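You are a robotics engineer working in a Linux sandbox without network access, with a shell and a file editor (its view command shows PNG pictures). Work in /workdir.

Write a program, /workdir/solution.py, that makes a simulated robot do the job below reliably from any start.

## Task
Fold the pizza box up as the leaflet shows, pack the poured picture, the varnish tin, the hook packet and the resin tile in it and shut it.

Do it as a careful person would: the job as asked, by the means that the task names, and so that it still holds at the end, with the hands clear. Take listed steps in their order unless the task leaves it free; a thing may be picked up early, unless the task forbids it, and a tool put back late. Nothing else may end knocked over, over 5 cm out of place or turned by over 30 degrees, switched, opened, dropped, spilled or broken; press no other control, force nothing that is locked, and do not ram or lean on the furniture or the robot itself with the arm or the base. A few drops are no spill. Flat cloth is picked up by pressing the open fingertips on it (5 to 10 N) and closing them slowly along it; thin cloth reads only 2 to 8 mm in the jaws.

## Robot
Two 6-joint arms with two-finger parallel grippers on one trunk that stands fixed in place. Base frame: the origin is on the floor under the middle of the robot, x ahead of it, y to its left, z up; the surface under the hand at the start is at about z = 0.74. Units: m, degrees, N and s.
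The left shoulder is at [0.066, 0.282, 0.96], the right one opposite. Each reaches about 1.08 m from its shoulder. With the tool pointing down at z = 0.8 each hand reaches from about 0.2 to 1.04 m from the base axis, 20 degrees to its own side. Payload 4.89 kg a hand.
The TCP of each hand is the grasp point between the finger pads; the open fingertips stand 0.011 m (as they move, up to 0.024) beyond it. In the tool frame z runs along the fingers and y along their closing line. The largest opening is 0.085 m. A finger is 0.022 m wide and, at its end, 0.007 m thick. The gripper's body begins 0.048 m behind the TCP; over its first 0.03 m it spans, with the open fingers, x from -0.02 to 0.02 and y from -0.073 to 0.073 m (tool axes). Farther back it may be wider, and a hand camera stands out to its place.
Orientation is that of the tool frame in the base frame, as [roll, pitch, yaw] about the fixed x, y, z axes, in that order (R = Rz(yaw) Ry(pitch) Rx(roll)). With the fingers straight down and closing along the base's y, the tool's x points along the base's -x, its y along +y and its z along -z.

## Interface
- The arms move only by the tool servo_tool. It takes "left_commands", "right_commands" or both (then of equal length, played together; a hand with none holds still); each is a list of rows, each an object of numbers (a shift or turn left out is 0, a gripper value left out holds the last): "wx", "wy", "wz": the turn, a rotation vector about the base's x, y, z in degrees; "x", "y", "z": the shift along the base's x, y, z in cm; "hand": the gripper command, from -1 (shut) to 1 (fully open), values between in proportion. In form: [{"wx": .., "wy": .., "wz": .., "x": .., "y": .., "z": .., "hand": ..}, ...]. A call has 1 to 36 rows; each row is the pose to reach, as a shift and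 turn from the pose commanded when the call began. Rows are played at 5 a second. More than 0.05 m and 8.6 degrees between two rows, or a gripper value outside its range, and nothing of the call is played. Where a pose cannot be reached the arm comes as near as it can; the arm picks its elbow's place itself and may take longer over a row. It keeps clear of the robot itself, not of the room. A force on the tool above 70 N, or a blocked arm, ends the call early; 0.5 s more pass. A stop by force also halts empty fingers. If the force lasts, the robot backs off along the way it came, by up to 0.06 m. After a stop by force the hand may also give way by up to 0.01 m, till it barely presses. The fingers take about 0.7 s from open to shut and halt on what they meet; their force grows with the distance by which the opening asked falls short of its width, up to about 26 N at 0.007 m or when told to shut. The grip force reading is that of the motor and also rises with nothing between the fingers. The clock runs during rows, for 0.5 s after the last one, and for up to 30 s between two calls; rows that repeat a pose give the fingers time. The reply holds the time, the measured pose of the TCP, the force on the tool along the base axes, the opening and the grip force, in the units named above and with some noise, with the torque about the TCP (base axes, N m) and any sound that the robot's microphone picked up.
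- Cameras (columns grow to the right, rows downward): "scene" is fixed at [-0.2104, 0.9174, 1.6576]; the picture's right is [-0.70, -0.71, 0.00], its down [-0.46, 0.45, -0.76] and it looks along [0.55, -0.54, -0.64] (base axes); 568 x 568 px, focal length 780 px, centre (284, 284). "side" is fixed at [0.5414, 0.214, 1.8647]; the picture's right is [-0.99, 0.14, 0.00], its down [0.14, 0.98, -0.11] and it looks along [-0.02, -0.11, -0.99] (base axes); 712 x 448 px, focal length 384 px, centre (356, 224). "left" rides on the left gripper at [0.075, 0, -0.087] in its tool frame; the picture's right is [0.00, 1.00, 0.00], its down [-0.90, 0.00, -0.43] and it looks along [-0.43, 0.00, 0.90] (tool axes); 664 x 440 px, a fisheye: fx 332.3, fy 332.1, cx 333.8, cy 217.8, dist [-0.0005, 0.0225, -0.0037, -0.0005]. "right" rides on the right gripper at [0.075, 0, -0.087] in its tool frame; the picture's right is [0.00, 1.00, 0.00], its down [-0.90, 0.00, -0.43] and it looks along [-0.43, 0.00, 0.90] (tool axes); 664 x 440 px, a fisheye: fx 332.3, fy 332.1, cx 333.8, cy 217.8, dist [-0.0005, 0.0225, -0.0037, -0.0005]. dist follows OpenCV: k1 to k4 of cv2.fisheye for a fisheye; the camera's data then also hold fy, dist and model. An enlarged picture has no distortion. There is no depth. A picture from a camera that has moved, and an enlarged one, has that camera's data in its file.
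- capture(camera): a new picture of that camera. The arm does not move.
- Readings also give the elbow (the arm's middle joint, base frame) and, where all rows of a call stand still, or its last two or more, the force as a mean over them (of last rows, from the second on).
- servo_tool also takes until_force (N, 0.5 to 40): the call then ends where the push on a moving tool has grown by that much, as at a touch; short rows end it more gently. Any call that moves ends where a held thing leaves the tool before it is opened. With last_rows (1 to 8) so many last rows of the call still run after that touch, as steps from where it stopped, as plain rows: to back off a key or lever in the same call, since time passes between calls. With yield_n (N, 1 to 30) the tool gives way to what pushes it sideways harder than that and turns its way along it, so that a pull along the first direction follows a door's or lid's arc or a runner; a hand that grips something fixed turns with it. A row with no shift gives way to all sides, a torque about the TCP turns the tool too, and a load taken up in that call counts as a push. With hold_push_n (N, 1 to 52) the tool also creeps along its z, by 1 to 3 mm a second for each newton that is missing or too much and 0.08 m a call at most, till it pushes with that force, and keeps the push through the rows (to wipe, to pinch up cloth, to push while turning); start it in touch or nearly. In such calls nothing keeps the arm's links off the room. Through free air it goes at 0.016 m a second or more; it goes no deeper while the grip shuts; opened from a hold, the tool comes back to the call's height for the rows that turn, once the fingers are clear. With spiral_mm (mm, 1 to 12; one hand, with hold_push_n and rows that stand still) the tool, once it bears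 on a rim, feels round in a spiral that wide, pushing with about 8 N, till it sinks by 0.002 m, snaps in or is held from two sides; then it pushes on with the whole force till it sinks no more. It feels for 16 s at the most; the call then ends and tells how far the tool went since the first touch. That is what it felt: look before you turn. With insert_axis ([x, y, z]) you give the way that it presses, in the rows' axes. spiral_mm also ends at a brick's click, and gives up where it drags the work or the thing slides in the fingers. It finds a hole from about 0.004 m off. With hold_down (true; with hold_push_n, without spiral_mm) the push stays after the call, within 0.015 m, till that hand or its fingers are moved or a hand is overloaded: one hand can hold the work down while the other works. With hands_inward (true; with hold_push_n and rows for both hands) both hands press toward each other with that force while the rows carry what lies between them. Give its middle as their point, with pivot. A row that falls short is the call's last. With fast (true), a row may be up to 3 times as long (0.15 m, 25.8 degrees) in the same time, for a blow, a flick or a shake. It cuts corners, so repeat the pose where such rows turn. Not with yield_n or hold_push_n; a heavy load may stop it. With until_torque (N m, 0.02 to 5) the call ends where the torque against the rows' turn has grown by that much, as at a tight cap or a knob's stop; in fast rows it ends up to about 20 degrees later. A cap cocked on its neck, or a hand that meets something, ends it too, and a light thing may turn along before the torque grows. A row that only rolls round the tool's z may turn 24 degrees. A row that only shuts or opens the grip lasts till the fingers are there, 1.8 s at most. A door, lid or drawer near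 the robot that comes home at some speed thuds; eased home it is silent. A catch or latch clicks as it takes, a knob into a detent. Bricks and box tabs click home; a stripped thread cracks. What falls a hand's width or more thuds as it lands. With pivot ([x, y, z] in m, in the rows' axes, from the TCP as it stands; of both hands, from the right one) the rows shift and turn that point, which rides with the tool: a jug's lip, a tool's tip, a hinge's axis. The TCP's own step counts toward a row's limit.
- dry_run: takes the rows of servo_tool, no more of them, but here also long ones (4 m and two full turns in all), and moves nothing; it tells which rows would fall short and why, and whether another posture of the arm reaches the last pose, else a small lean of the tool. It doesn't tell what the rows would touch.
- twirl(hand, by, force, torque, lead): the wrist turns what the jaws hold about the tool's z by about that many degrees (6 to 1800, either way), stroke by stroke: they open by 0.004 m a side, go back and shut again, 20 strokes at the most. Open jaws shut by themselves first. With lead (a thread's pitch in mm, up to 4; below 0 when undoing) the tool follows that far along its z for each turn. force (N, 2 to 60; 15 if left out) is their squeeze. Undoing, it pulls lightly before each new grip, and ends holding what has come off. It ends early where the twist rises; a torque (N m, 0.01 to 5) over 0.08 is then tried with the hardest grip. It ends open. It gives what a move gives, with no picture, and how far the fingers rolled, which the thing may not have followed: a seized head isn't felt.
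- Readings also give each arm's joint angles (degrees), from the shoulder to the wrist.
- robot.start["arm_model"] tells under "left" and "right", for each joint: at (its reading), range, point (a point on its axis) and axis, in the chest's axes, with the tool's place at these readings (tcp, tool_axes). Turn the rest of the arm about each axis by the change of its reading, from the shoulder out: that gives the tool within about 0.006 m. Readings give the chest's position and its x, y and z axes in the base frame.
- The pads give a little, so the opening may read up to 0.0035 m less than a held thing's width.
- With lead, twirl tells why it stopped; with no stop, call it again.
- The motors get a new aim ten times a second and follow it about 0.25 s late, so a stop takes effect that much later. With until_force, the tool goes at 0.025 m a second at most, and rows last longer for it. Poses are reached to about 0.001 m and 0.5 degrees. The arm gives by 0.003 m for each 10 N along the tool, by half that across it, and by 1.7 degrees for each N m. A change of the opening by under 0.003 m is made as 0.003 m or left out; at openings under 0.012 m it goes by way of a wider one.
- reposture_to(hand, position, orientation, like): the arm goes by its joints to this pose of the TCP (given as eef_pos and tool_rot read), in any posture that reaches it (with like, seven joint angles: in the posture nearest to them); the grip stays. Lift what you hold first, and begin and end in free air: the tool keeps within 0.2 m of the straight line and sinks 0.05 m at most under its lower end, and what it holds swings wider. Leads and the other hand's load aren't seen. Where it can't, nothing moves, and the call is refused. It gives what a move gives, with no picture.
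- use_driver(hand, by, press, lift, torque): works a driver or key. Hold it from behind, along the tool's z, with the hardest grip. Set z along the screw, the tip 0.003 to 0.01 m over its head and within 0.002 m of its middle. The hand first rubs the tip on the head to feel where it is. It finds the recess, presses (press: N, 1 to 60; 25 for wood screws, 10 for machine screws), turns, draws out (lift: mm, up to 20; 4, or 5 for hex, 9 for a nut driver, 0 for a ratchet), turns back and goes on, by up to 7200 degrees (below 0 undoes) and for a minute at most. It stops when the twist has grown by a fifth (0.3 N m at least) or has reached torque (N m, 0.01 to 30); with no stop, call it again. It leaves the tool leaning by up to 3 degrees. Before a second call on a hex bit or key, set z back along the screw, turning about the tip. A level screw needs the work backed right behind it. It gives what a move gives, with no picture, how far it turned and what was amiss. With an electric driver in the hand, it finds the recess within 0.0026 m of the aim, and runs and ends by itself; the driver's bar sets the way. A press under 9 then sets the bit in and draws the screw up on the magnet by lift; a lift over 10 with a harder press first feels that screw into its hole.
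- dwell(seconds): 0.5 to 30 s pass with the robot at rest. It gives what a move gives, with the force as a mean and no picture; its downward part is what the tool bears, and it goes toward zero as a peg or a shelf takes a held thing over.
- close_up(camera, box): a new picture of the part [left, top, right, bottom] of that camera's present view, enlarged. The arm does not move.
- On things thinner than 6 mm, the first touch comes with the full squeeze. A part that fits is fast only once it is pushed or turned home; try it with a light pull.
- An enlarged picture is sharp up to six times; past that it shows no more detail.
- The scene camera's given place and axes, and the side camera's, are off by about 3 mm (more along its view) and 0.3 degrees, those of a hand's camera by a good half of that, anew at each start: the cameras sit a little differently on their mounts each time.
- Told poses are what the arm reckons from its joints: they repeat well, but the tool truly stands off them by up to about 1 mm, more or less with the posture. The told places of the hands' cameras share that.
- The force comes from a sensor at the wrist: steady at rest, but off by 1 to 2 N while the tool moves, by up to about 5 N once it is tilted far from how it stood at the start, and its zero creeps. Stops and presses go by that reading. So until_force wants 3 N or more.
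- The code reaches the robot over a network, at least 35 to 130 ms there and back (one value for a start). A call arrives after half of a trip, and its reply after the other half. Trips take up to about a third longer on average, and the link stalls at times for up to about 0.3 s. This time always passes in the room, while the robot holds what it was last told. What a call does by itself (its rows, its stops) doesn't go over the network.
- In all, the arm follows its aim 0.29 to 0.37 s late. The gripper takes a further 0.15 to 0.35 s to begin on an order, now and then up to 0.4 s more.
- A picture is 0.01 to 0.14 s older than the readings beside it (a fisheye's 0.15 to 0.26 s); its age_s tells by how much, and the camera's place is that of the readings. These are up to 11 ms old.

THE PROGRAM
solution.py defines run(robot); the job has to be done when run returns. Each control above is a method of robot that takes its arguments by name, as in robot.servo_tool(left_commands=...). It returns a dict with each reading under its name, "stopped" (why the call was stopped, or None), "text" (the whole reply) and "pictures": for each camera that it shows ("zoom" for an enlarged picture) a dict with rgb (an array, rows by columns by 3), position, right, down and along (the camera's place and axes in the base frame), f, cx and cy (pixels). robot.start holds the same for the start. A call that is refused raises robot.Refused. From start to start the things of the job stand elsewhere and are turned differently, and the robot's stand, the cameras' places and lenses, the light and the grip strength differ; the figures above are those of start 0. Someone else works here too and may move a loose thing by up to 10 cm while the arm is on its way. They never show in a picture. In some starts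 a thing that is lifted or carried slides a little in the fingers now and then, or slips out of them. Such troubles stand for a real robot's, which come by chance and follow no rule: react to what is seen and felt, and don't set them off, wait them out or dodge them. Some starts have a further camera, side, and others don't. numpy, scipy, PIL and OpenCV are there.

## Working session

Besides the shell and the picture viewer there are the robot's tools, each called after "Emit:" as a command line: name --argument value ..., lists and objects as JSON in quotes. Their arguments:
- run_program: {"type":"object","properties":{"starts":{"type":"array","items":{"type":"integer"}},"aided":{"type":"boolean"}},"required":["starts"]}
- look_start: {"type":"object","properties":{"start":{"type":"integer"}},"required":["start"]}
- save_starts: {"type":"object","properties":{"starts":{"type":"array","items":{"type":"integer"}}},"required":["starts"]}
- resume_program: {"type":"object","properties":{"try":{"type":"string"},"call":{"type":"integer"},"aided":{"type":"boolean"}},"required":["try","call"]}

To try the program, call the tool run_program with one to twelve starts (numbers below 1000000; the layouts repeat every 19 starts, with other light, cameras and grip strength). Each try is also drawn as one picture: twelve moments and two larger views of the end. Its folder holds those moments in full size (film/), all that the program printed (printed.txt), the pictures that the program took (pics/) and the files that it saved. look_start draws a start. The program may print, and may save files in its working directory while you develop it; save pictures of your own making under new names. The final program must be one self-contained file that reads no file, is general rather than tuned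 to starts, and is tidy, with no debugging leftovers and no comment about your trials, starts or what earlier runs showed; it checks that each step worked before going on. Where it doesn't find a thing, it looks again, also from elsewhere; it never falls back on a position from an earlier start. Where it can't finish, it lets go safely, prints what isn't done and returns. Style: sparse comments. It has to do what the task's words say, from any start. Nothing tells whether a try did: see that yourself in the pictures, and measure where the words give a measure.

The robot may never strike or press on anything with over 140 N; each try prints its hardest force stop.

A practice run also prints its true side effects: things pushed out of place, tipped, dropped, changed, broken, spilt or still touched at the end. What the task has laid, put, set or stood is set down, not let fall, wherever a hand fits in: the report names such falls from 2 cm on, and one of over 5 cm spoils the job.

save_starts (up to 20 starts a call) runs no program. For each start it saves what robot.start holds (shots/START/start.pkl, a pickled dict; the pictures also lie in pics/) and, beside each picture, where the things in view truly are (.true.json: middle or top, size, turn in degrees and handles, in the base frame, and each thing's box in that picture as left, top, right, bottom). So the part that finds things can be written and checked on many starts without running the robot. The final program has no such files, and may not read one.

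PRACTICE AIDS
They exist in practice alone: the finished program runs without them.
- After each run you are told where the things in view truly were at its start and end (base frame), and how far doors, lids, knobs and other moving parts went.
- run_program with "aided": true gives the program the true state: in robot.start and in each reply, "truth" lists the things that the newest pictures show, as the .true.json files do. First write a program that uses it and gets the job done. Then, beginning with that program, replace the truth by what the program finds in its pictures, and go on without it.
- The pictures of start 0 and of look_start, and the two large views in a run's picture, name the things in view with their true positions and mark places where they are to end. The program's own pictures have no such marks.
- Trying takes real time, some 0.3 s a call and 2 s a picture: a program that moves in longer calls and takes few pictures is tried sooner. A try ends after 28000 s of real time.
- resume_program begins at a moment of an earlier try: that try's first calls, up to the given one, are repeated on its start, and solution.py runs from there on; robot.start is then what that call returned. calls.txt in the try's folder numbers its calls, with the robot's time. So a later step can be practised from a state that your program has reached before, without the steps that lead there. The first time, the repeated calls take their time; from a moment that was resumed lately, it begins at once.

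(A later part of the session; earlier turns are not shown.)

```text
truly, at the start (base frame, m): pizza box middle [0.727, -0.043, 0.741], turned -169.0 degrees; poured picture middle [0.888, 0.25, 0.748], turned -120.0 degrees; pizza box inside top [0.727, -0.044, 0.743], turned -169.0 degrees; varnish tin middle [0.685, 0.256, 0.749], turned -22.0 degrees; hook packet middle [0.917, -0.485, 0.749], turned -19.0 degrees; resin tile middle [0.73, -0.479, 0.748], turned 67.0 degrees; pizza box right front ear middle [0.591, 0.056, 0.741], turned to -0.0 degrees (shut 90.0, open 0.0); pizza box inner wall middle [0.695, 0.129, 0.741], turned to 0.0 degrees (shut 90.0, open 0.0); pizza box wall top middle [0.7, 0.103, 0.741], turned to -0.0 degrees (shut 90.0, open 0.0); pizza box front wall middle [0.705, 0.076, 0.741], turned to -0.0 degrees (shut 90.0, open 0.0); pizza box right side middle [0.613, -0.064, 0.741], turned to 0.0 degrees (shut 90.0, open 0.0); pizza box right lid wing middle [0.667, -0.298, 0.741], turned to 0.0 degrees (shut 90.0, open 0.0); pizza box right back ear middle [0.636, -0.182, 0.741], turned to 0.0 degrees (shut 90.0, open 0.0); pizza box left front ear middle [0.818, 0.099, 0.741], turned to -0.0 degrees (shut 90.0, open 0.0); pizza box lid middle [0.771, -0.275, 0.741], turned to 0.0 degrees (shut 90.0, open 0.0); pizza box back wall middle [0.749, -0.161, 0.741], turned to -0.0 degrees (shut 90.0, open 0.0)
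truly, at the end (base frame, m): pizza box middle [0.652, 0.013, 0.741], turned 179.0 degrees; poured picture middle [0.652, -0.04, 0.751], turned -91.0 degrees; pizza box inside top [0.652, 0.011, 0.743], turned 179.0 degrees; varnish tin middle [0.6, 0.037, 0.752], turned -22.0 degrees; hook packet middle [0.655, 0.032, 0.752], turned -91.0 degrees; resin tile middle [0.708, 0.036, 0.751], turned 89.0 degrees; pizza box wall top middle [0.654, 0.106, 0.79], turned to 88.2 degrees (shut 90.0, open 0.0); pizza box front wall middle [0.654, 0.109, 0.766], turned to 89.4 degrees (shut 90.0, open 0.0); pizza box left front ear middle [0.716, 0.105, 0.765], turned to 89.6 degrees (shut 90.0, open 0.0); pizza box inner wall middle [0.654, 0.102, 0.766], turned to 90.9 degrees (shut 90.0, open 0.0); pizza box lid flap middle [0.654, 0.098, 0.77], turned to 86.9 degrees (shut 90.0, open 0.0); pizza box right front ear middle [0.591, 0.107, 0.765], turned to 89.6 degrees (shut 90.0, open 0.0); pizza box left back ear middle [0.716, -0.082, 0.765], turned to 89.4 degrees (shut 90.0, open 0.0); pizza box back wall middle [0.651, -0.085, 0.766], turned to 87.4 degrees (shut 90.0, open 0.0); pizza box right back ear middle [0.587, -0.08, 0.765], turned to 89.4 degrees (shut 90.0, open 0.0)
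truly, parts that move: pizza box right front ear turns from 90 (shut) to 0 (open) degrees: -0 at the start, -77.8 to 144.5 on the way, 89.6 at the end; pizza box inner wall turns from 90 (shut) to 0 (open) degrees: 0 at the start, 0 to 109.2 on the way, 90.9 at the end; pizza box wall top turns from 90 (shut) to 0 (open) degrees: -0 at the start, -0.2 to 98.2 on the way, 88.2 at the end; pizza box front wall turns from 90 (shut) to 0 (open) degrees: -0 at the start, -0.1 to 90.6 on the way, 89.4 at the end; pizza box right side turns from 90 (shut) to 0 (open) degrees: 0 at the start, 0 to 160.6 on the way, 90.1 at the end; pizza box right lid wing turns from 90 (shut) to 0 (open) degrees: 0 at the start, 0 to 166.5 on the way, 98.7 at the end; pizza box right back ear turns from 90 (shut) to 0 (open) degrees: 0 at the start, -77.8 to 146.1 on the way, 89.4 at the end; pizza box left front ear turns from 90 (shut) to 0 (open) degrees: -0 at the start, -73.8 to 145 on the way, 89.6 at the end
The box is folded, packed and shut.

start 33: the program ran to its end; ended at 781 s after 339 calls; force stops 0; side effects: none; picture: runs/047_start33/film.png
truly, at the start (base frame, m): pizza box middle [0.679, 0.044, 0.741], turned 170.0 degrees; poured picture middle [0.623, 0.524, 0.748], turned 112.0 degrees; pizza box inside top [0.679, 0.042, 0.743], turned 170.0 degrees; varnish tin middle [0.853, 0.462, 0.749], turned 46.0 degrees; hook packet middle [0.525, -0.363, 0.749], turned -123.0 degrees; resin tile middle [0.859, -0.206, 0.748], turned 161.0 degrees; pizza box lid middle [0.638, -0.189, 0.741], turned to 0.0 degrees (shut 90.0, open 0.0); pizza box right lid wing middle [0.534, -0.174, 0.741], turned to 0.0 degrees (shut 90.0, open 0.0);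 pizza box back wall middle [0.658, -0.075, 0.741], turned to -0.0 degrees (shut 90.0, open 0.0); pizza box left lid wing middle [0.742, -0.21, 0.741], turned to 0.0 degrees (shut 90.0, open 0.0); pizza box lid flap middle [0.619, -0.298, 0.741], turned to 0.0 degrees (shut 90.0, open 0.0); pizza box inner wall middle [0.709, 0.217, 0.741], turned to 0.0 degrees (shut 90.0, open 0.0); pizza box right back ear middle [0.545, -0.055, 0.741], turned to 0.0 degrees (shut 90.0, open 0.0); pizza box wall top middle [0.704, 0.19, 0.741], turned to -0.0 degrees (shut 90.0, open 0.0); pizza box left back ear middle [0.772, -0.094, 0.741], turned to 0.0 degrees (shut 90.0, open 0.0); pizza box front wall middle [0.7, 0.163, 0.741], turned to -0.0 degrees (shut 90.0, open 0.0)
truly, at the end (base frame, m): pizza box middle [0.5, 0.07, 0.741], turned -180.0 degrees; poured picture middle [0.501, 0.016, 0.751], turned 91.0 degrees; pizza box inside top [0.5, 0.069, 0.743], turned -180.0 degrees; hook packet middle [0.503, 0.089, 0.752], turned -90.0 degrees; resin tile middle [0.555, 0.094, 0.751], turned 90.0 degrees; pizza box wall top middle [0.5, 0.164, 0.789], turned to 94.8 degrees (shut 90.0, open 0.0); pizza box left front ear middle [0.562, 0.164, 0.766], turned to 89.6 degrees (shut 90.0, open 0.0); pizza box front wall middle [0.5, 0.167, 0.766], turned to 89.4 degrees (shut 90.0, open 0.0); pizza box inner wall middle [0.5, 0.16, 0.765], turned to 84.4 degrees (shut 90.0, open 0.0); pizza box lid flap middle [0.5, 0.156, 0.77], turned to 87.0 degrees (shut 90.0, open 0.0); pizza box right front ear middle [0.437, 0.163, 0.766], turned to 89.6 degrees (shut 90.0, open 0.0); pizza box lid middle [0.5, 0.063, 0.789], turned to 92.6 degrees (shut 90.0, open 0.0); pizza box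 left lid wing middle [0.585, 0.067, 0.771], turned to 96.5 degrees (shut 90.0, open 0.0); pizza box left side middle [0.592, 0.071, 0.766], turned to 90.0 degrees (shut 90.0, open 0.0); pizza box right lid wing middle [0.415, 0.066, 0.771], turned to 95.2 degrees (shut 90.0, open 0.0); pizza box right side middle [0.409, 0.07, 0.766], turned to 90.0 degrees (shut 90.0, open 0.0)
truly, parts that move: pizza box lid turns from 90 (shut) to 0 (open) degrees: 0 at the start, 0 to 92.6 on the way, 92.6 at the end; pizza box right lid wing turns from 90 (shut) to 0 (open) degrees: 0 at the start, 0 to 161.3 on the way, 95.2 at the end; pizza box back wall turns from 90 (shut) to 0 (open) degrees: -0 at the start, -0.1 to 90.5 on the way, 87.4 at the end; pizza box left lid wing turns from 90 (shut) to 0 (open) degrees: 0 at the start, 0 to 163.8 on the way, 96.5 at the end; pizza box lid flap turns from 90 (shut) to 0 (open) degrees: 0 at the start, 0 to 102 on the way, 87 at the end; pizza box inner wall turns from 90 (shut) to 0 (open) degrees: 0 at the start, 0 to 100.2 on the way, 84.4 at the end; pizza box right back ear turns from 90 (shut) to 0 (open) degrees: 0 at the start, -77.7 to 145.8 on the way, 89.4 at the end; pizza box wall top turns from 90 (shut) to 0 (open) degrees: -0 at the start, -0 to 98.3 on the way, 94.8 at the end
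The box is folded, packed and shut.

start 35: the program ran to its end; ended at 789 s after 341 calls; force stops 0; side effects: none; picture: runs/047_start35/film.png
truly, at the start (base frame, m): pizza box middle [0.676, 0.068, 0.741], turned 178.0 degrees; poured picture middle [0.747, 0.437, 0.748], turned -102.0 degrees; pizza box inside top [0.676, 0.067, 0.743], turned 178.0 degrees; varnish tin middle [0.609, 0.4, 0.749], turned -152.0 degrees; hook packet middle [0.86, -0.256, 0.749], turned 78.0 degrees; resin tile middle [0.539, -0.411, 0.748], turned -135.0 degrees; pizza box right lid wing middle [0.562, -0.167, 0.741], turned to 0.0 degrees (shut 90.0, open 0.0); pizza box lid middle [0.667, -0.168, 0.741], turned to 0.0 degrees (shut 90.0, open 0.0); pizza box lid flap middle [0.663, -0.279, 0.741], turned to 0.0 degrees (shut 90.0, open 0.0); pizza box right back ear middle [0.556, -0.048, 0.741], turned to 0.0 degrees (shut 90.0, open 0.0); pizza box back wall middle [0.672, -0.052, 0.741], turned to -0.0 degrees (shut 90.0, open 0.0); pizza box left lid wing middle [0.773, -0.175, 0.741], turned to 0.0 degrees (shut 90.0, open 0.0); pizza box inner wall middle [0.682, 0.243, 0.741], turned to 0.0 degrees (shut 90.0, open 0.0); pizza box wall top middle [0.681, 0.216, 0.741], turned to -0.0 degrees (shut 90.0, open 0.0); pizza box front wall middle [0.68, 0.189, 0.741], turned to -0.0 degrees (shut 90.0, open 0.0); pizza box left back ear middle [0.787, -0.056, 0.741], turned to 0.0 degrees (shut 90.0, open 0.0)
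truly, at the end (base frame, m): pizza box middle [0.548, 0.077, 0.741], turned -180.0 degrees; poured picture middle [0.547, 0.023, 0.751], turned -90.0 degrees; pizza box inside top [0.548, 0.075, 0.743], turned -180.0 degrees; varnish tin middle [0.494, 0.1, 0.752], turned -166.0 degrees; hook packet middle [0.549, 0.096, 0.752], turned 90.0 degrees; resin tile middle [0.604, 0.102, 0.751], turned -90.0 degrees; pizza box wall top middle [0.547, 0.171, 0.789], turned to 91.6 degrees (shut 90.0, open 0.0); pizza box left front ear middle [0.609, 0.171, 0.765], turned to 89.6 degrees (shut 90.0, open 0.0); pizza box front wall middle [0.547, 0.174, 0.766], turned to 89.4 degrees (shut 90.0, open 0.0); pizza box inner wall middle [0.547, 0.167, 0.766], turned to 87.6 degrees (shut 90.0, open 0.0); pizza box lid flap middle [0.547, 0.162, 0.769], turned to 86.7 degrees (shut 90.0, open 0.0); pizza box right front ear middle [0.485, 0.17, 0.765], turned to 89.6 degrees (shut 90.0, open 0.0); pizza box lid middle [0.548, 0.07, 0.789], turned to 92.9 degrees (shut 90.0, open 0.0); pizza box left lid wing middle [0.632, 0.073, 0.77], turned to 97.2 degrees (shut 90.0, open 0.0); pizza box left side middle [0.639, 0.077, 0.766], turned to 90.1 degrees (shut 90.0, open 0.0); pizza box right lid wing middle [0.463, 0.073, 0.77], turned to 97.3 degrees (shut 90.0, open 0.0)
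truly, parts that move: pizza box right lid wing turns from 90 (shut) to 0 (open) degrees: 0 at the start, 0 to 164.8 on the way, 97.3 at the end; pizza box lid turns from 90 (shut) to 0 (open) degrees: 0 at the start, 0 to 92.9 on the way, 92.9 at the end; pizza box lid flap turns from 90 (shut) to 0 (open) degrees: 0 at the start, 0 to 98.5 on the way, 86.7 at the end; pizza box right back ear turns from 90 (shut) to 0 (open) degrees: 0 at the start, -78.2 to 145.4 on the way, 89.4 at the end; pizza box back wall turns from 90 (shut) to 0 (open) degrees: -0 at the start, -0.1 to 90.5 on the way, 87.4 at the end; pizza box left lid wing turns from 90 (shut) to 0 (open) degrees: 0 at the start, 0 to 164.9 on the way, 97.2 at the end; pizza box inner wall turns from 90 (shut) to 0 (open) degrees: 0 at the start, 0 to 109.4 on the way, 87.6 at the end; pizza box wall top turns from 90 (shut) to 0 (open) degrees: -0 at the start, -0.2 to 98.2 on the way, 91.6 at the end
The box is folded, packed and shut.

start 36: the program ran to its end; ended at 755 s after 332 calls; force stops 0; side effects: none; picture: runs/047_start36/film.png
truly, at the start (base frame, m): pizza box middle [0.603, 0.036, 0.741], turned 179.0 degrees; poured picture middle [0.695, 0.361, 0.748], turned 106.0 degrees; pizza box inside top [0.603, 0.035, 0.743], turned 179.0 degrees; varnish tin middle [0.559, 0.363, 0.749], turned 84.0 degrees; hook packet middle [0.685, -0.449, 0.749], turned 170.0 degrees; resin tile middle [0.825, -0.36, 0.748], turned 44.0 degrees; pizza box inner wall middle [0.606, 0.212, 0.741], turned to 0.0 degrees (shut 90.0, open 0.0); pizza box wall top middle [0.606, 0.185, 0.741], turned to -0.0 degrees (shut 90.0, open 0.0); pizza box left front ear middle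 [0.721, 0.157, 0.741], turned to -0.0 degrees (shut 90.0, open 0.0); pizza box front wall middle [0.605, 0.157, 0.741], turned to -0.0 degrees (shut 90.0, open 0.0); pizza box left lid wing middle [0.704, -0.205, 0.741], turned to 0.0 degrees (shut 90.0, open 0.0); pizza box lid middle [0.598, -0.2, 0.741], turned to 0.0 degrees (shut 90.0, open 0.0); pizza box right front ear middle [0.49, 0.161, 0.741], turned to -0.0 degrees (shut 90.0, open 0.0); pizza box left side middle [0.718, 0.034, 0.741], turned to 0.0 degrees (shut 90.0, open 0.0); pizza box lid flap middle [0.596, -0.311, 0.741], turned to 0.0 degrees (shut 90.0, open 0.0); pizza box back wall middle [0.601, -0.084, 0.741], turned to -0.0 degrees (shut 90.0, open 0.0)
truly, at the end (base frame, m): pizza box middle [0.549, 0.042, 0.741], turned -180.0 degrees; poured picture middle [0.549, -0.011, 0.751], turned 91.0 degrees; pizza box inside top [0.549, 0.041, 0.743], turned -180.0 degrees; varnish tin middle [0.495, 0.065, 0.752], turned 73.0 degrees; hook packet middle [0.55, 0.061, 0.752], turned -89.0 degrees; pizza box wall top middle [0.548, 0.136, 0.789], turned to 94.5 degrees (shut 90.0, open 0.0); pizza box left front ear middle [0.61, 0.136, 0.766], turned to 89.6 degrees (shut 90.0, open 0.0); pizza box front wall middle [0.548, 0.139, 0.766], turned to 89.4 degrees (shut 90.0, open 0.0); pizza box inner wall middle [0.548, 0.132, 0.765], turned to 84.7 degrees (shut 90.0, open 0.0); pizza box lid flap middle [0.548, 0.128, 0.77], turned to 87.0 degrees (shut 90.0, open 0.0); pizza box right front ear middle [0.486, 0.135, 0.766], turned to 89.6 degrees (shut 90.0, open 0.0); pizza box back wall middle [0.549, -0.055, 0.766], turned to 87.4 degrees (shut 90.0, open 0.0); pizza box left back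 ear middle [0.614, -0.051, 0.766], turned to 89.4 degrees (shut 90.0, open 0.0); pizza box lid middle [0.549, 0.035, 0.789], turned to 92.6 degrees (shut 90.0, open 0.0); pizza box left lid wing middle [0.634, 0.039, 0.771], turned to 95.4 degrees (shut 90.0, open 0.0); pizza box left side middle [0.64, 0.043, 0.766], turned to 89.9 degrees (shut 90.0, open 0.0)
truly, parts that move: pizza box inner wall turns from 90 (shut) to 0 (open) degrees: 0 at the start, 0 to 100.2 on the way, 84.7 at the end; pizza box wall top turns from 90 (shut) to 0 (open) degrees: -0 at the start, -0 to 98 on the way, 94.5 at the end; pizza box left front ear turns from 90 (shut) to 0 (open) degrees: -0 at the start, -75.6 to 145.2 on the way, 89.6 at the end; pizza box front wall turns from 90 (shut) to 0 (open) degrees: -0 at the start, -0.4 to 90.6 on the way, 89.4 at the end; pizza box left lid wing turns from 90 (shut) to 0 (open) degrees: 0 at the start, 0 to 161.9 on the way, 95.4 at the end; pizza box lid turns from 90 (shut) to 0 (open) degrees: 0 at the start, 0 to 92.6 on the way, 92.6 at the end; pizza box right front ear turns from 90 (shut) to 0 (open) degrees: -0 at the start, -77.5 to 147.8 on the way, 89.6 at the end; pizza box left side turns from 90 (shut) to 0 (open) degrees: 0 at the start, 0 to 159.9 on the way, 89.9 at the end
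The box is folded, packed and shut.

start 37: the program ran to its end; ended at 817 s after 359 calls; force stops 0; side effects: none; picture: runs/047_start37/film.png
truly, at the start (base frame, m): pizza box middle [0.655, 0.112, 0.741], turned 164.0 degrees; poured picture middle [0.703, 0.408, 0.748], turned -66.0 degrees; pizza box inside top [0.654, 0.111, 0.743], turned 164.0 degrees; varnish tin middle [0.498, 0.529, 0.749], turned 29.0 degrees; hook packet middle [0.735, -0.311, 0.749], turned -138.0 degrees; resin tile middle [0.665, -0.389, 0.748], turned -82.0 degrees; pizza box lid middle [0.592, -0.115, 0.741], turned to 0.0 degrees (shut 90.0, open 0.0); pizza box right lid wing middle [0.489, -0.09, 0.741], turned to 0.0 degrees (shut 90.0, open 0.0); pizza box right front ear middle [0.576, 0.261, 0.741], turned to -0.0 degrees (shut 90.0, open 0.0); pizza box lid flap middle [0.562, -0.222, 0.741], turned to 0.0 degrees (shut 90.0, open 0.0); pizza box back wall middle [0.622, -0.004, 0.741], turned to -0.0 degrees (shut 90.0, open 0.0); pizza box left lid wing middle [0.693, -0.147, 0.741], turned to 0.0 degrees (shut 90.0, open 0.0); pizza box right back ear middle [0.511, 0.028, 0.741], turned to 0.0 degrees (shut 90.0, open 0.0); pizza box inner wall middle [0.702, 0.281, 0.741], turned to 0.0 degrees (shut 90.0, open 0.0); pizza box wall top middle [0.694, 0.255, 0.741], turned to -0.0 degrees (shut 90.0, open 0.0); pizza box front wall middle [0.687, 0.229, 0.741], turned to -0.0 degrees (shut 90.0, open 0.0)
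truly, at the end (base frame, m): pizza box middle [0.499, 0.121, 0.741], turned -180.0 degrees; poured picture middle [0.501, 0.067, 0.751], turned -89.0 degrees; pizza box inside top [0.499, 0.12, 0.743], turned -180.0 degrees; resin tile middle [0.553, 0.145, 0.751], turned -90.0 degrees; pizza box wall top middle [0.499, 0.215, 0.789], turned to 91.9 degrees (shut 90.0, open 0.0); pizza box left front ear middle [0.561, 0.215, 0.765], turned to 89.6 degrees (shut 90.0, open 0.0); pizza box front wall middle [0.499, 0.218, 0.766], turned to 89.4 degrees (shut 90.0, open 0.0); pizza box lid flap middle [0.499, 0.207, 0.77], turned to 87.0 degrees (shut 90.0, open 0.0); pizza box inner wall middle [0.499, 0.211, 0.766], turned to 87.2 degrees (shut 90.0, open 0.0); pizza box right front ear middle [0.437, 0.214, 0.765], turned to 89.6 degrees (shut 90.0, open 0.0); pizza box lid middle [0.499, 0.114, 0.79], turned to 92.5 degrees (shut 90.0, open 0.0); pizza box left lid wing middle [0.584, 0.118, 0.771], turned to 95.9 degrees (shut 90.0, open 0.0); pizza box left side middle [0.591, 0.122, 0.766], turned to 90.0 degrees (shut 90.0, open 0.0); pizza box right lid wing middle [0.414, 0.117, 0.771], turned to 95.8 degrees (shut 90.0, open 0.0); pizza box right side middle [0.408, 0.121, 0.766], turned to 90.1 degrees (shut 90.0, open 0.0); pizza box left back ear middle [0.564, 0.028, 0.765], turned to 89.4 degrees (shut 90.0, open 0.0)
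truly, parts that move: pizza box lid turns from 90 (shut) to 0 (open) degrees: 0 at the start, 0 to 92.5 on the way, 92.5 at the end; pizza box right lid wing turns from 90 (shut) to 0 (open) degrees: 0 at the start, 0 to 162.6 on the way, 95.8 at the end; pizza box right front ear turns from 90 (shut) to 0 (open) degrees: -0 at the start, -77.7 to 147.2 on the way, 89.6 at the end; pizza box lid flap turns from 90 (shut) to 0 (open) degrees: 0 at the start, 0 to 97.6 on the way, 87 at the end; pizza box back wall turns from 90 (shut) to 0 (open) degrees: -0 at the start, -0.1 to 90.5 on the way, 87.4 at the end; pizza box left lid wing turns from 90 (shut) to 0 (open) degrees: 0 at the start, 0 to 162.7 on the way, 95.9 at the end; pizza box right back ear turns from 90 (shut) to 0 (open) degrees: 0 at the start, -77.6 to 146.2 on the way, 89.4 at the end; pizza box inner wall turns from 90 (shut) to 0 (open) degrees: 0 at the start, 0 to 108.3 on the way, 87.2 at the end
The box is folded, packed and shut.

start 48: the program ran to its end; ended at 840 s after 359 calls; force stops 0; side effects: none; picture: runs/047_start48/film.png
truly, at the start (base frame, m): pizza box middle [0.727, -0.043, 0.741], turned -169.0 degrees; poured picture middle [0.888, 0.25, 0.748], turned -120.0 degrees; pizza box inside top [0.727, -0.044, 0.743], turned -169.0 degrees; varnish tin middle [0.685, 0.256, 0.749], turned -22.0 degrees; hook packet middle [0.917, -0.485, 0.749], turned -19.0 degrees; resin tile middle [0.73, -0.479, 0.748], turned 67.0 degrees; pizza box right lid wing middle [0.667, -0.298, 0.741], turned to 0.0 degrees (shut 90.0, open 0.0); pizza box lid flap middle [0.791, -0.384, 0.741], turned to 0.0 degrees (shut 90.0, open 0.0); pizza box lid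 middle [0.771, -0.275, 0.741], turned to 0.0 degrees (shut 90.0, open 0.0); pizza box right back ear middle [0.636, -0.182, 0.741], turned to 0.0 degrees (shut 90.0, open 0.0); pizza box inner wall middle [0.695, 0.129, 0.741], turned to 0.0 degrees (shut 90.0, open 0.0); pizza box wall top middle [0.7, 0.103, 0.741], turned to -0.0 degrees (shut 90.0, open 0.0); pizza box back wall middle [0.749, -0.161, 0.741], turned to -0.0 degrees (shut 90.0, open 0.0); pizza box front wall middle [0.705, 0.076, 0.741], turned to -0.0 degrees (shut 90.0, open 0.0); pizza box left lid wing middle [0.875, -0.259, 0.741], turned to 0.0 degrees (shut 90.0, open 0.0); pizza box right front ear middle [0.591, 0.056, 0.741], turned to -0.0 degrees (shut 90.0, open 0.0)
truly, at the end (base frame, m): pizza box middle [0.646, 0.012, 0.741], turned 180.0 degrees; poured picture middle [0.646, -0.042, 0.751], turned -91.0 degrees; pizza box inside top [0.646, 0.01, 0.743], turned 180.0 degrees; varnish tin middle [0.594, 0.035, 0.752], turned -22.0 degrees; hook packet middle [0.648, 0.03, 0.752], turned -90.0 degrees; resin tile middle [0.701, 0.035, 0.751], turned 90.0 degrees; pizza box wall top middle [0.646, 0.105, 0.789], turned to 94.6 degrees (shut 90.0, open 0.0); pizza box left front ear middle [0.709, 0.105, 0.765], turned to 89.6 degrees (shut 90.0, open 0.0); pizza box front wall middle [0.646, 0.109, 0.766], turned to 89.4 degrees (shut 90.0, open 0.0); pizza box inner wall middle [0.646, 0.102, 0.765], turned to 84.5 degrees (shut 90.0, open 0.0); pizza box lid flap middle [0.646, 0.097, 0.77], turned to 87.0 degrees (shut 90.0, open 0.0); pizza box right front ear middle [0.584, 0.106, 0.765], turned to 89.6 degrees (shut 90.0, open 0.0); pizza box left back ear middle [0.709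, -0.082, 0.765], turned to 89.4 degrees (shut 90.0, open 0.0); pizza box back wall middle [0.645, -0.086, 0.766], turned to 87.4 degrees (shut 90.0, open 0.0); pizza box right back ear middle [0.58, -0.081, 0.765], turned to 89.4 degrees (shut 90.0, open 0.0)
truly, parts that move: pizza box right lid wing turns from 90 (shut) to 0 (open) degrees: 0 at the start, 0 to 163.7 on the way, 96.5 at the end; pizza box lid flap turns from 90 (shut) to 0 (open) degrees: 0 at the start, 0 to 99.2 on the way, 87 at the end; pizza box lid turns from 90 (shut) to 0 (open) degrees: 0 at the start, 0 to 92.6 on the way, 92.6 at the end; pizza box right back ear turns from 90 (shut) to 0 (open) degrees: 0 at the start, -76.5 to 145.4 on the way, 89.4 at the end; pizza box inner wall turns from 90 (shut) to 0 (open) degrees: 0 at the start, 0 to 108 on the way, 84.5 at the end; pizza box wall top turns from 90 (shut) to 0 (open) degrees: -0 at the start, -0 to 98.2 on the way, 94.6 at the end; pizza box back wall turns from 90 (shut) to 0 (open) degrees: -0 at the start, -0.1 to 90.5 on the way, 87.4 at the end; pizza box front wall turns from 90 (shut) to 0 (open) degrees: -0 at the start, -0.3 to 90.6 on the way, 89.4 at the end
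The box is folded, packed and shut.
```

```bash
cd /workdir && ls && wc -l src/*.py && cat L && cat mk.sh
```

```text
L
__pycache__
ds.py
geo.py
jumps.py
layouts.pkl
mk.sh
mont.py
mounts.pkl
mounts.py
old
pics
runs
shots
solution.py
src
start0
t_cal.py
t_close.py
t_col.py
t_conf.py
t_find.py
t_geo.py
t_items.py
t_lay.py
t_lib.py
t_misc.py
t_ov.py
t_reach.py
t_reach2.py
t_rect.py
t_show.py
t_track.py
tab.py
top.py
top2.py
util.py
v
  138 src/aid.py
  233 src/bench.py
  214 src/core.py
  576 src/job.py
  166 src/log.py
   20 src/resume.py
  454 src/see.py
   13 src/x.py
 1814 total
#!/bin/bash
# L [start] [from-stage] [to-stage] [run]: log of the newest run
r=${4:-$(ls /workdir/runs | tail -1 | cut -c1-3)}
for d in /workdir/runs/${r}_start${1:-*}; do echo "#### $d"; sed -n "/== ${2:-survey}/,/== ${3:-XXX}/p" $d/log.txt | cut -c1-${W:-200}; done
#!/bin/bash
cd /workdir; cat src/core.py src/see.py src/bench.py src/job.py "$@" > solution.py; python3 -m py_compile solution.py
```

```bash
cd /workdir && cat src/core.py
```

```text
"""Folds a pizza box, packs four things in it and shuts it."""
import re
from contextlib import suppress

import cv2
import numpy as np
from scipy.spatial.transform import Rotation as Rot

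HANDS = ('left', 'right')
UP = np.array([0.0, 0.0, 1.0])
BACK = np.array([-1.0, 0.0, 0.0])
OPEN = 0.085
PAD = 0.0062
NAMES = {'picture': 'poured picture', 'tin': 'varnish tin', 'hooks': 'hook packet', 'tile': 'resin tile'}
SIZES = {'picture': (0.14, 0.05, 0.017), 'tin': (0.046, 0.046, 0.018), 'hooks': (0.06, 0.04, 0.018), 'tile': (0.042, 0.042, 0.016)}


class Failed(Exception):
    """A step cannot be done."""


class Snag(Exception):
    """A move was stopped or fell short."""


# Geometry

def unit(v):
    v = np.asarray(v, float)
    return v / np.linalg.norm(v)


def cosd(a):
    return np.cos(np.radians(a))


def sind(a):
    return np.sin(np.radians(a))


def heading(d):
    return np.degrees(np.arctan2(d[1], d[0]))


def level(a):
    return np.array([cosd(a), sind(a), 0.0])


def wrap(a, period=360):
    return (a + period / 2) % period - period / 2


def rot(axis, deg):
    return Rot.from_rotvec(unit(axis) * np.radians(deg)).as_matrix()


def angle_between(Ra, Rb):
    return np.degrees(Rot.from_matrix(Rb @ Ra.T).magnitude())


def rectangle(p, yaw, length, width):
    a, b = level(yaw) * length / 2, level(yaw + 90) * width / 2
    return np.array([p + a + b, p + a - b, p - a - b, p - a + b])


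def footprint(name, p, yaw, margin=0.0):
    return rectangle(p, yaw, SIZES[name][0] + 2 * margin, SIZES[name][1] + 2 * margin)


def overlap(a, b):
    return cv2.intersectConvexConvex(*(cv2.convexHull(np.float32(q[:, :2] * 1000)) for q in (a, b)))[0] > 0


class Frame:
    """The middle of the box's base, with v towards the lid and u away from the robot."""

    def __init__(self, o, yaw):
        self.o, self.yaw = np.array(o, float), yaw
        self.v = level(yaw)
        self.u = level(yaw + 90) * np.copysign(1, level(yaw + 90)[0])

    def at(self, u, v, z=0.0):
        return self.o + self.u * u + self.v * v + UP * z

    def local(self, p):
        return (np.asarray(p) - self.o) @ np.column_stack([self.u, self.v, UP])

    def toward(self, other, t):
        return Frame(self.o + (other.o - self.o) * t, self.yaw + wrap(other.yaw - self.yaw) * t)


# Moving the hands. A pose is a position, the tool's axes and an opening.

def tool(z, x):
    """Tool axes with the fingers along z and the camera on the side of x."""
    z = unit(z)
    x = unit(np.asarray(x, float) - z * np.dot(x, z))
    return np.column_stack([x, np.cross(z, x), z])


def tip_length(g):
    return float(np.sqrt(0.05715**2 - (g / 2 - 0.0053)**2) - 0.0326)


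def tips(point, cam, g, z=-UP):
    """Pose with the fingertips on both sides of point."""
    R = tool(z, cam)
    return point - R[:, 2] * tip_length(g), R, g


def pad(point, out, lean, cam, g):
    """Pose that puts the inner edge of the outer fingertip at point, leaning outward."""
    R = tool(-out * sind(lean) - UP * cosd(lean), cam)
    side = np.sign(R[:, 1] @ (out * cosd(lean) - UP * sind(lean)))
    return point - R @ [0, side * g / 2, tip_length(g)], R, g


def side_of(h):
    return 1 if h == 'left' else -1


def other(h):
    return 'right' if h == 'left' else 'left'


def inward(h, p):
    """Heading of the camera at which the wrist is in the middle of its range."""
    d = p[:2] - [0.06, 0.42 * side_of(h)]
    return heading(d) + side_of(h) * np.degrees(np.arcsin(0.133 / max(np.linalg.norm(d), 0.15))) + 180


class Arms:
    """Keeps the commanded poses, so that moves can be given in the base frame."""

    def __init__(self, robot):
        self.robot, self.last, self.clicks = robot, robot.start, 0
        self.p, self.R, self.g = {}, {}, {h: min(self.width(h), OPEN) for h in HANDS}
        self.sync(*HANDS)

    def call(self, control, **arguments):
        self.last = getattr(self.robot, control)(**arguments)
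        self.clicks += sum(line.count('click') for line in self.last['text'].split('\n') if line.startswith('heard'))
        return self.last

    def pos(self, h):
        return np.array(self.last[h + '_eef_pos'])

    def ori(self, h):
        return Rot.from_euler('xyz', self.last[h + '_tool_rot'], degrees=True).as_matrix()

    def force(self, h):
        return np.array(self.last[h + '_force'])

    def width(self, h):
        return self.last[h + '_grip_width']

    def sync(self, *hands):
        for h in hands:
            self.p[h], self.R[h] = self.pos(h), self.ori(h)

    def row(self, h, p, R, g):
        values = np.r_[(p - self.p[h]) * 100, Rot.from_matrix(R @ self.R[h].T).as_rotvec(degrees=True)]
        row = dict(zip(('x', 'y', 'z', 'wx', 'wy', 'wz'), values.tolist()))
        return row if g is None else dict(row, hand=float(np.clip(2 * g / OPEN - 1, -1, 1)))

    def play(self, paths, carrying=False, slack=0.004, **options):
        """Play lists of poses, one for each hand and of one length. True if an expected touch ended them."""
        n, i = len(next(iter(paths.values()))), 0
        while i < n:
            j = min(i + 36, n)
            while j > i + 1 and any(angle_between(self.R[h], q[1]) > 170 for h in paths for q in paths[h][i:j]):
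                j -= 1
            reply = self.call('servo_tool', **{h + '_commands': [self.row(h, *q) for q in paths[h][i:j]] for h in paths}, **options)
            for h, path in paths.items():
                self.p[h], self.R[h] = path[j - 1][:2]
                self.g[h] = next((q[2] for q in reversed(path[i:j]) if q[2] is not None), self.g[h])
            stop = reply['stopped']
            short = [h for h in paths if h + ' hand out of reach' in reply['text']]
            self.sync(*(paths if stop else short))
            if stop and 'as much as was asked' in stop:
                return True
            if stop and (carrying or 'left the tool' not in stop):
                raise Snag(stop)
            if stop:
                # Card that slides off a finger is reported as a loss: go on from there.
                j = i + int(np.clip(int(re.search(r'row (\d+)|$', stop).group(1) or 36), 1, j - i))
                self.move({h: path[min(j, n - 1)] for h, path in paths.items()}, slack=slack, **options)
            elif any(np.linalg.norm(self.p[h] - paths[h][j - 1][0]) > slack for h in short):
                raise Snag('out of reach')
            i = j
        return False

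    def move(self, ways, step=0.04, turn=8.0, rest=0, **options):
        """For each hand a pose or a list of poses to pass through; what is None or left out stays."""
        ways = {h: w if isinstance(w, list) else [w] for h, w in ways.items()}
        paths, at = {h: [] for h in ways}, {h: (self.p[h], self.R[h], self.g[h]) for h in ways}
        for k in range(max(len(w) for w in ways.values())):
            given = {h: (*w[min(k, len(w) - 1)], None, None, None)[:3] for h, w in ways.items()}
            to = {h: [old if new is None else new for old, new in zip(at[h], given[h])] for h in ways}
            n = max(max(np.linalg.norm(to[h][0] - at[h][0]) / step, angle_between(at[h][1], to[h][1]) / turn) for h in ways)
            n = max(1, int(np.ceil(n - 1e-6)))
            for h in ways:
                (p0, R0, g0), (p1, R1, g1) = at[h], to[h]
                w = Rot.from_matrix(R1 @ R0.T).as_rotvec()
                paths[h] += [(p0 + (p1 - p0) * t, Rot.from_rotvec(w * t).as_matrix() @ R0, None if given[h][2] is None else g0 + (g1 - g0) * t)
                             for t in np.arange(1, n + 1) / n]
            at = to
        return self.play({h: path + path[-1:] * rest for h, path in paths.items()}, **options)

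    def grip(self, h, g):
        self.play({h: [(self.p[h], self.R[h], g)]})

    def wait(self, seconds):
        self.call('dwell', seconds=seconds)
```

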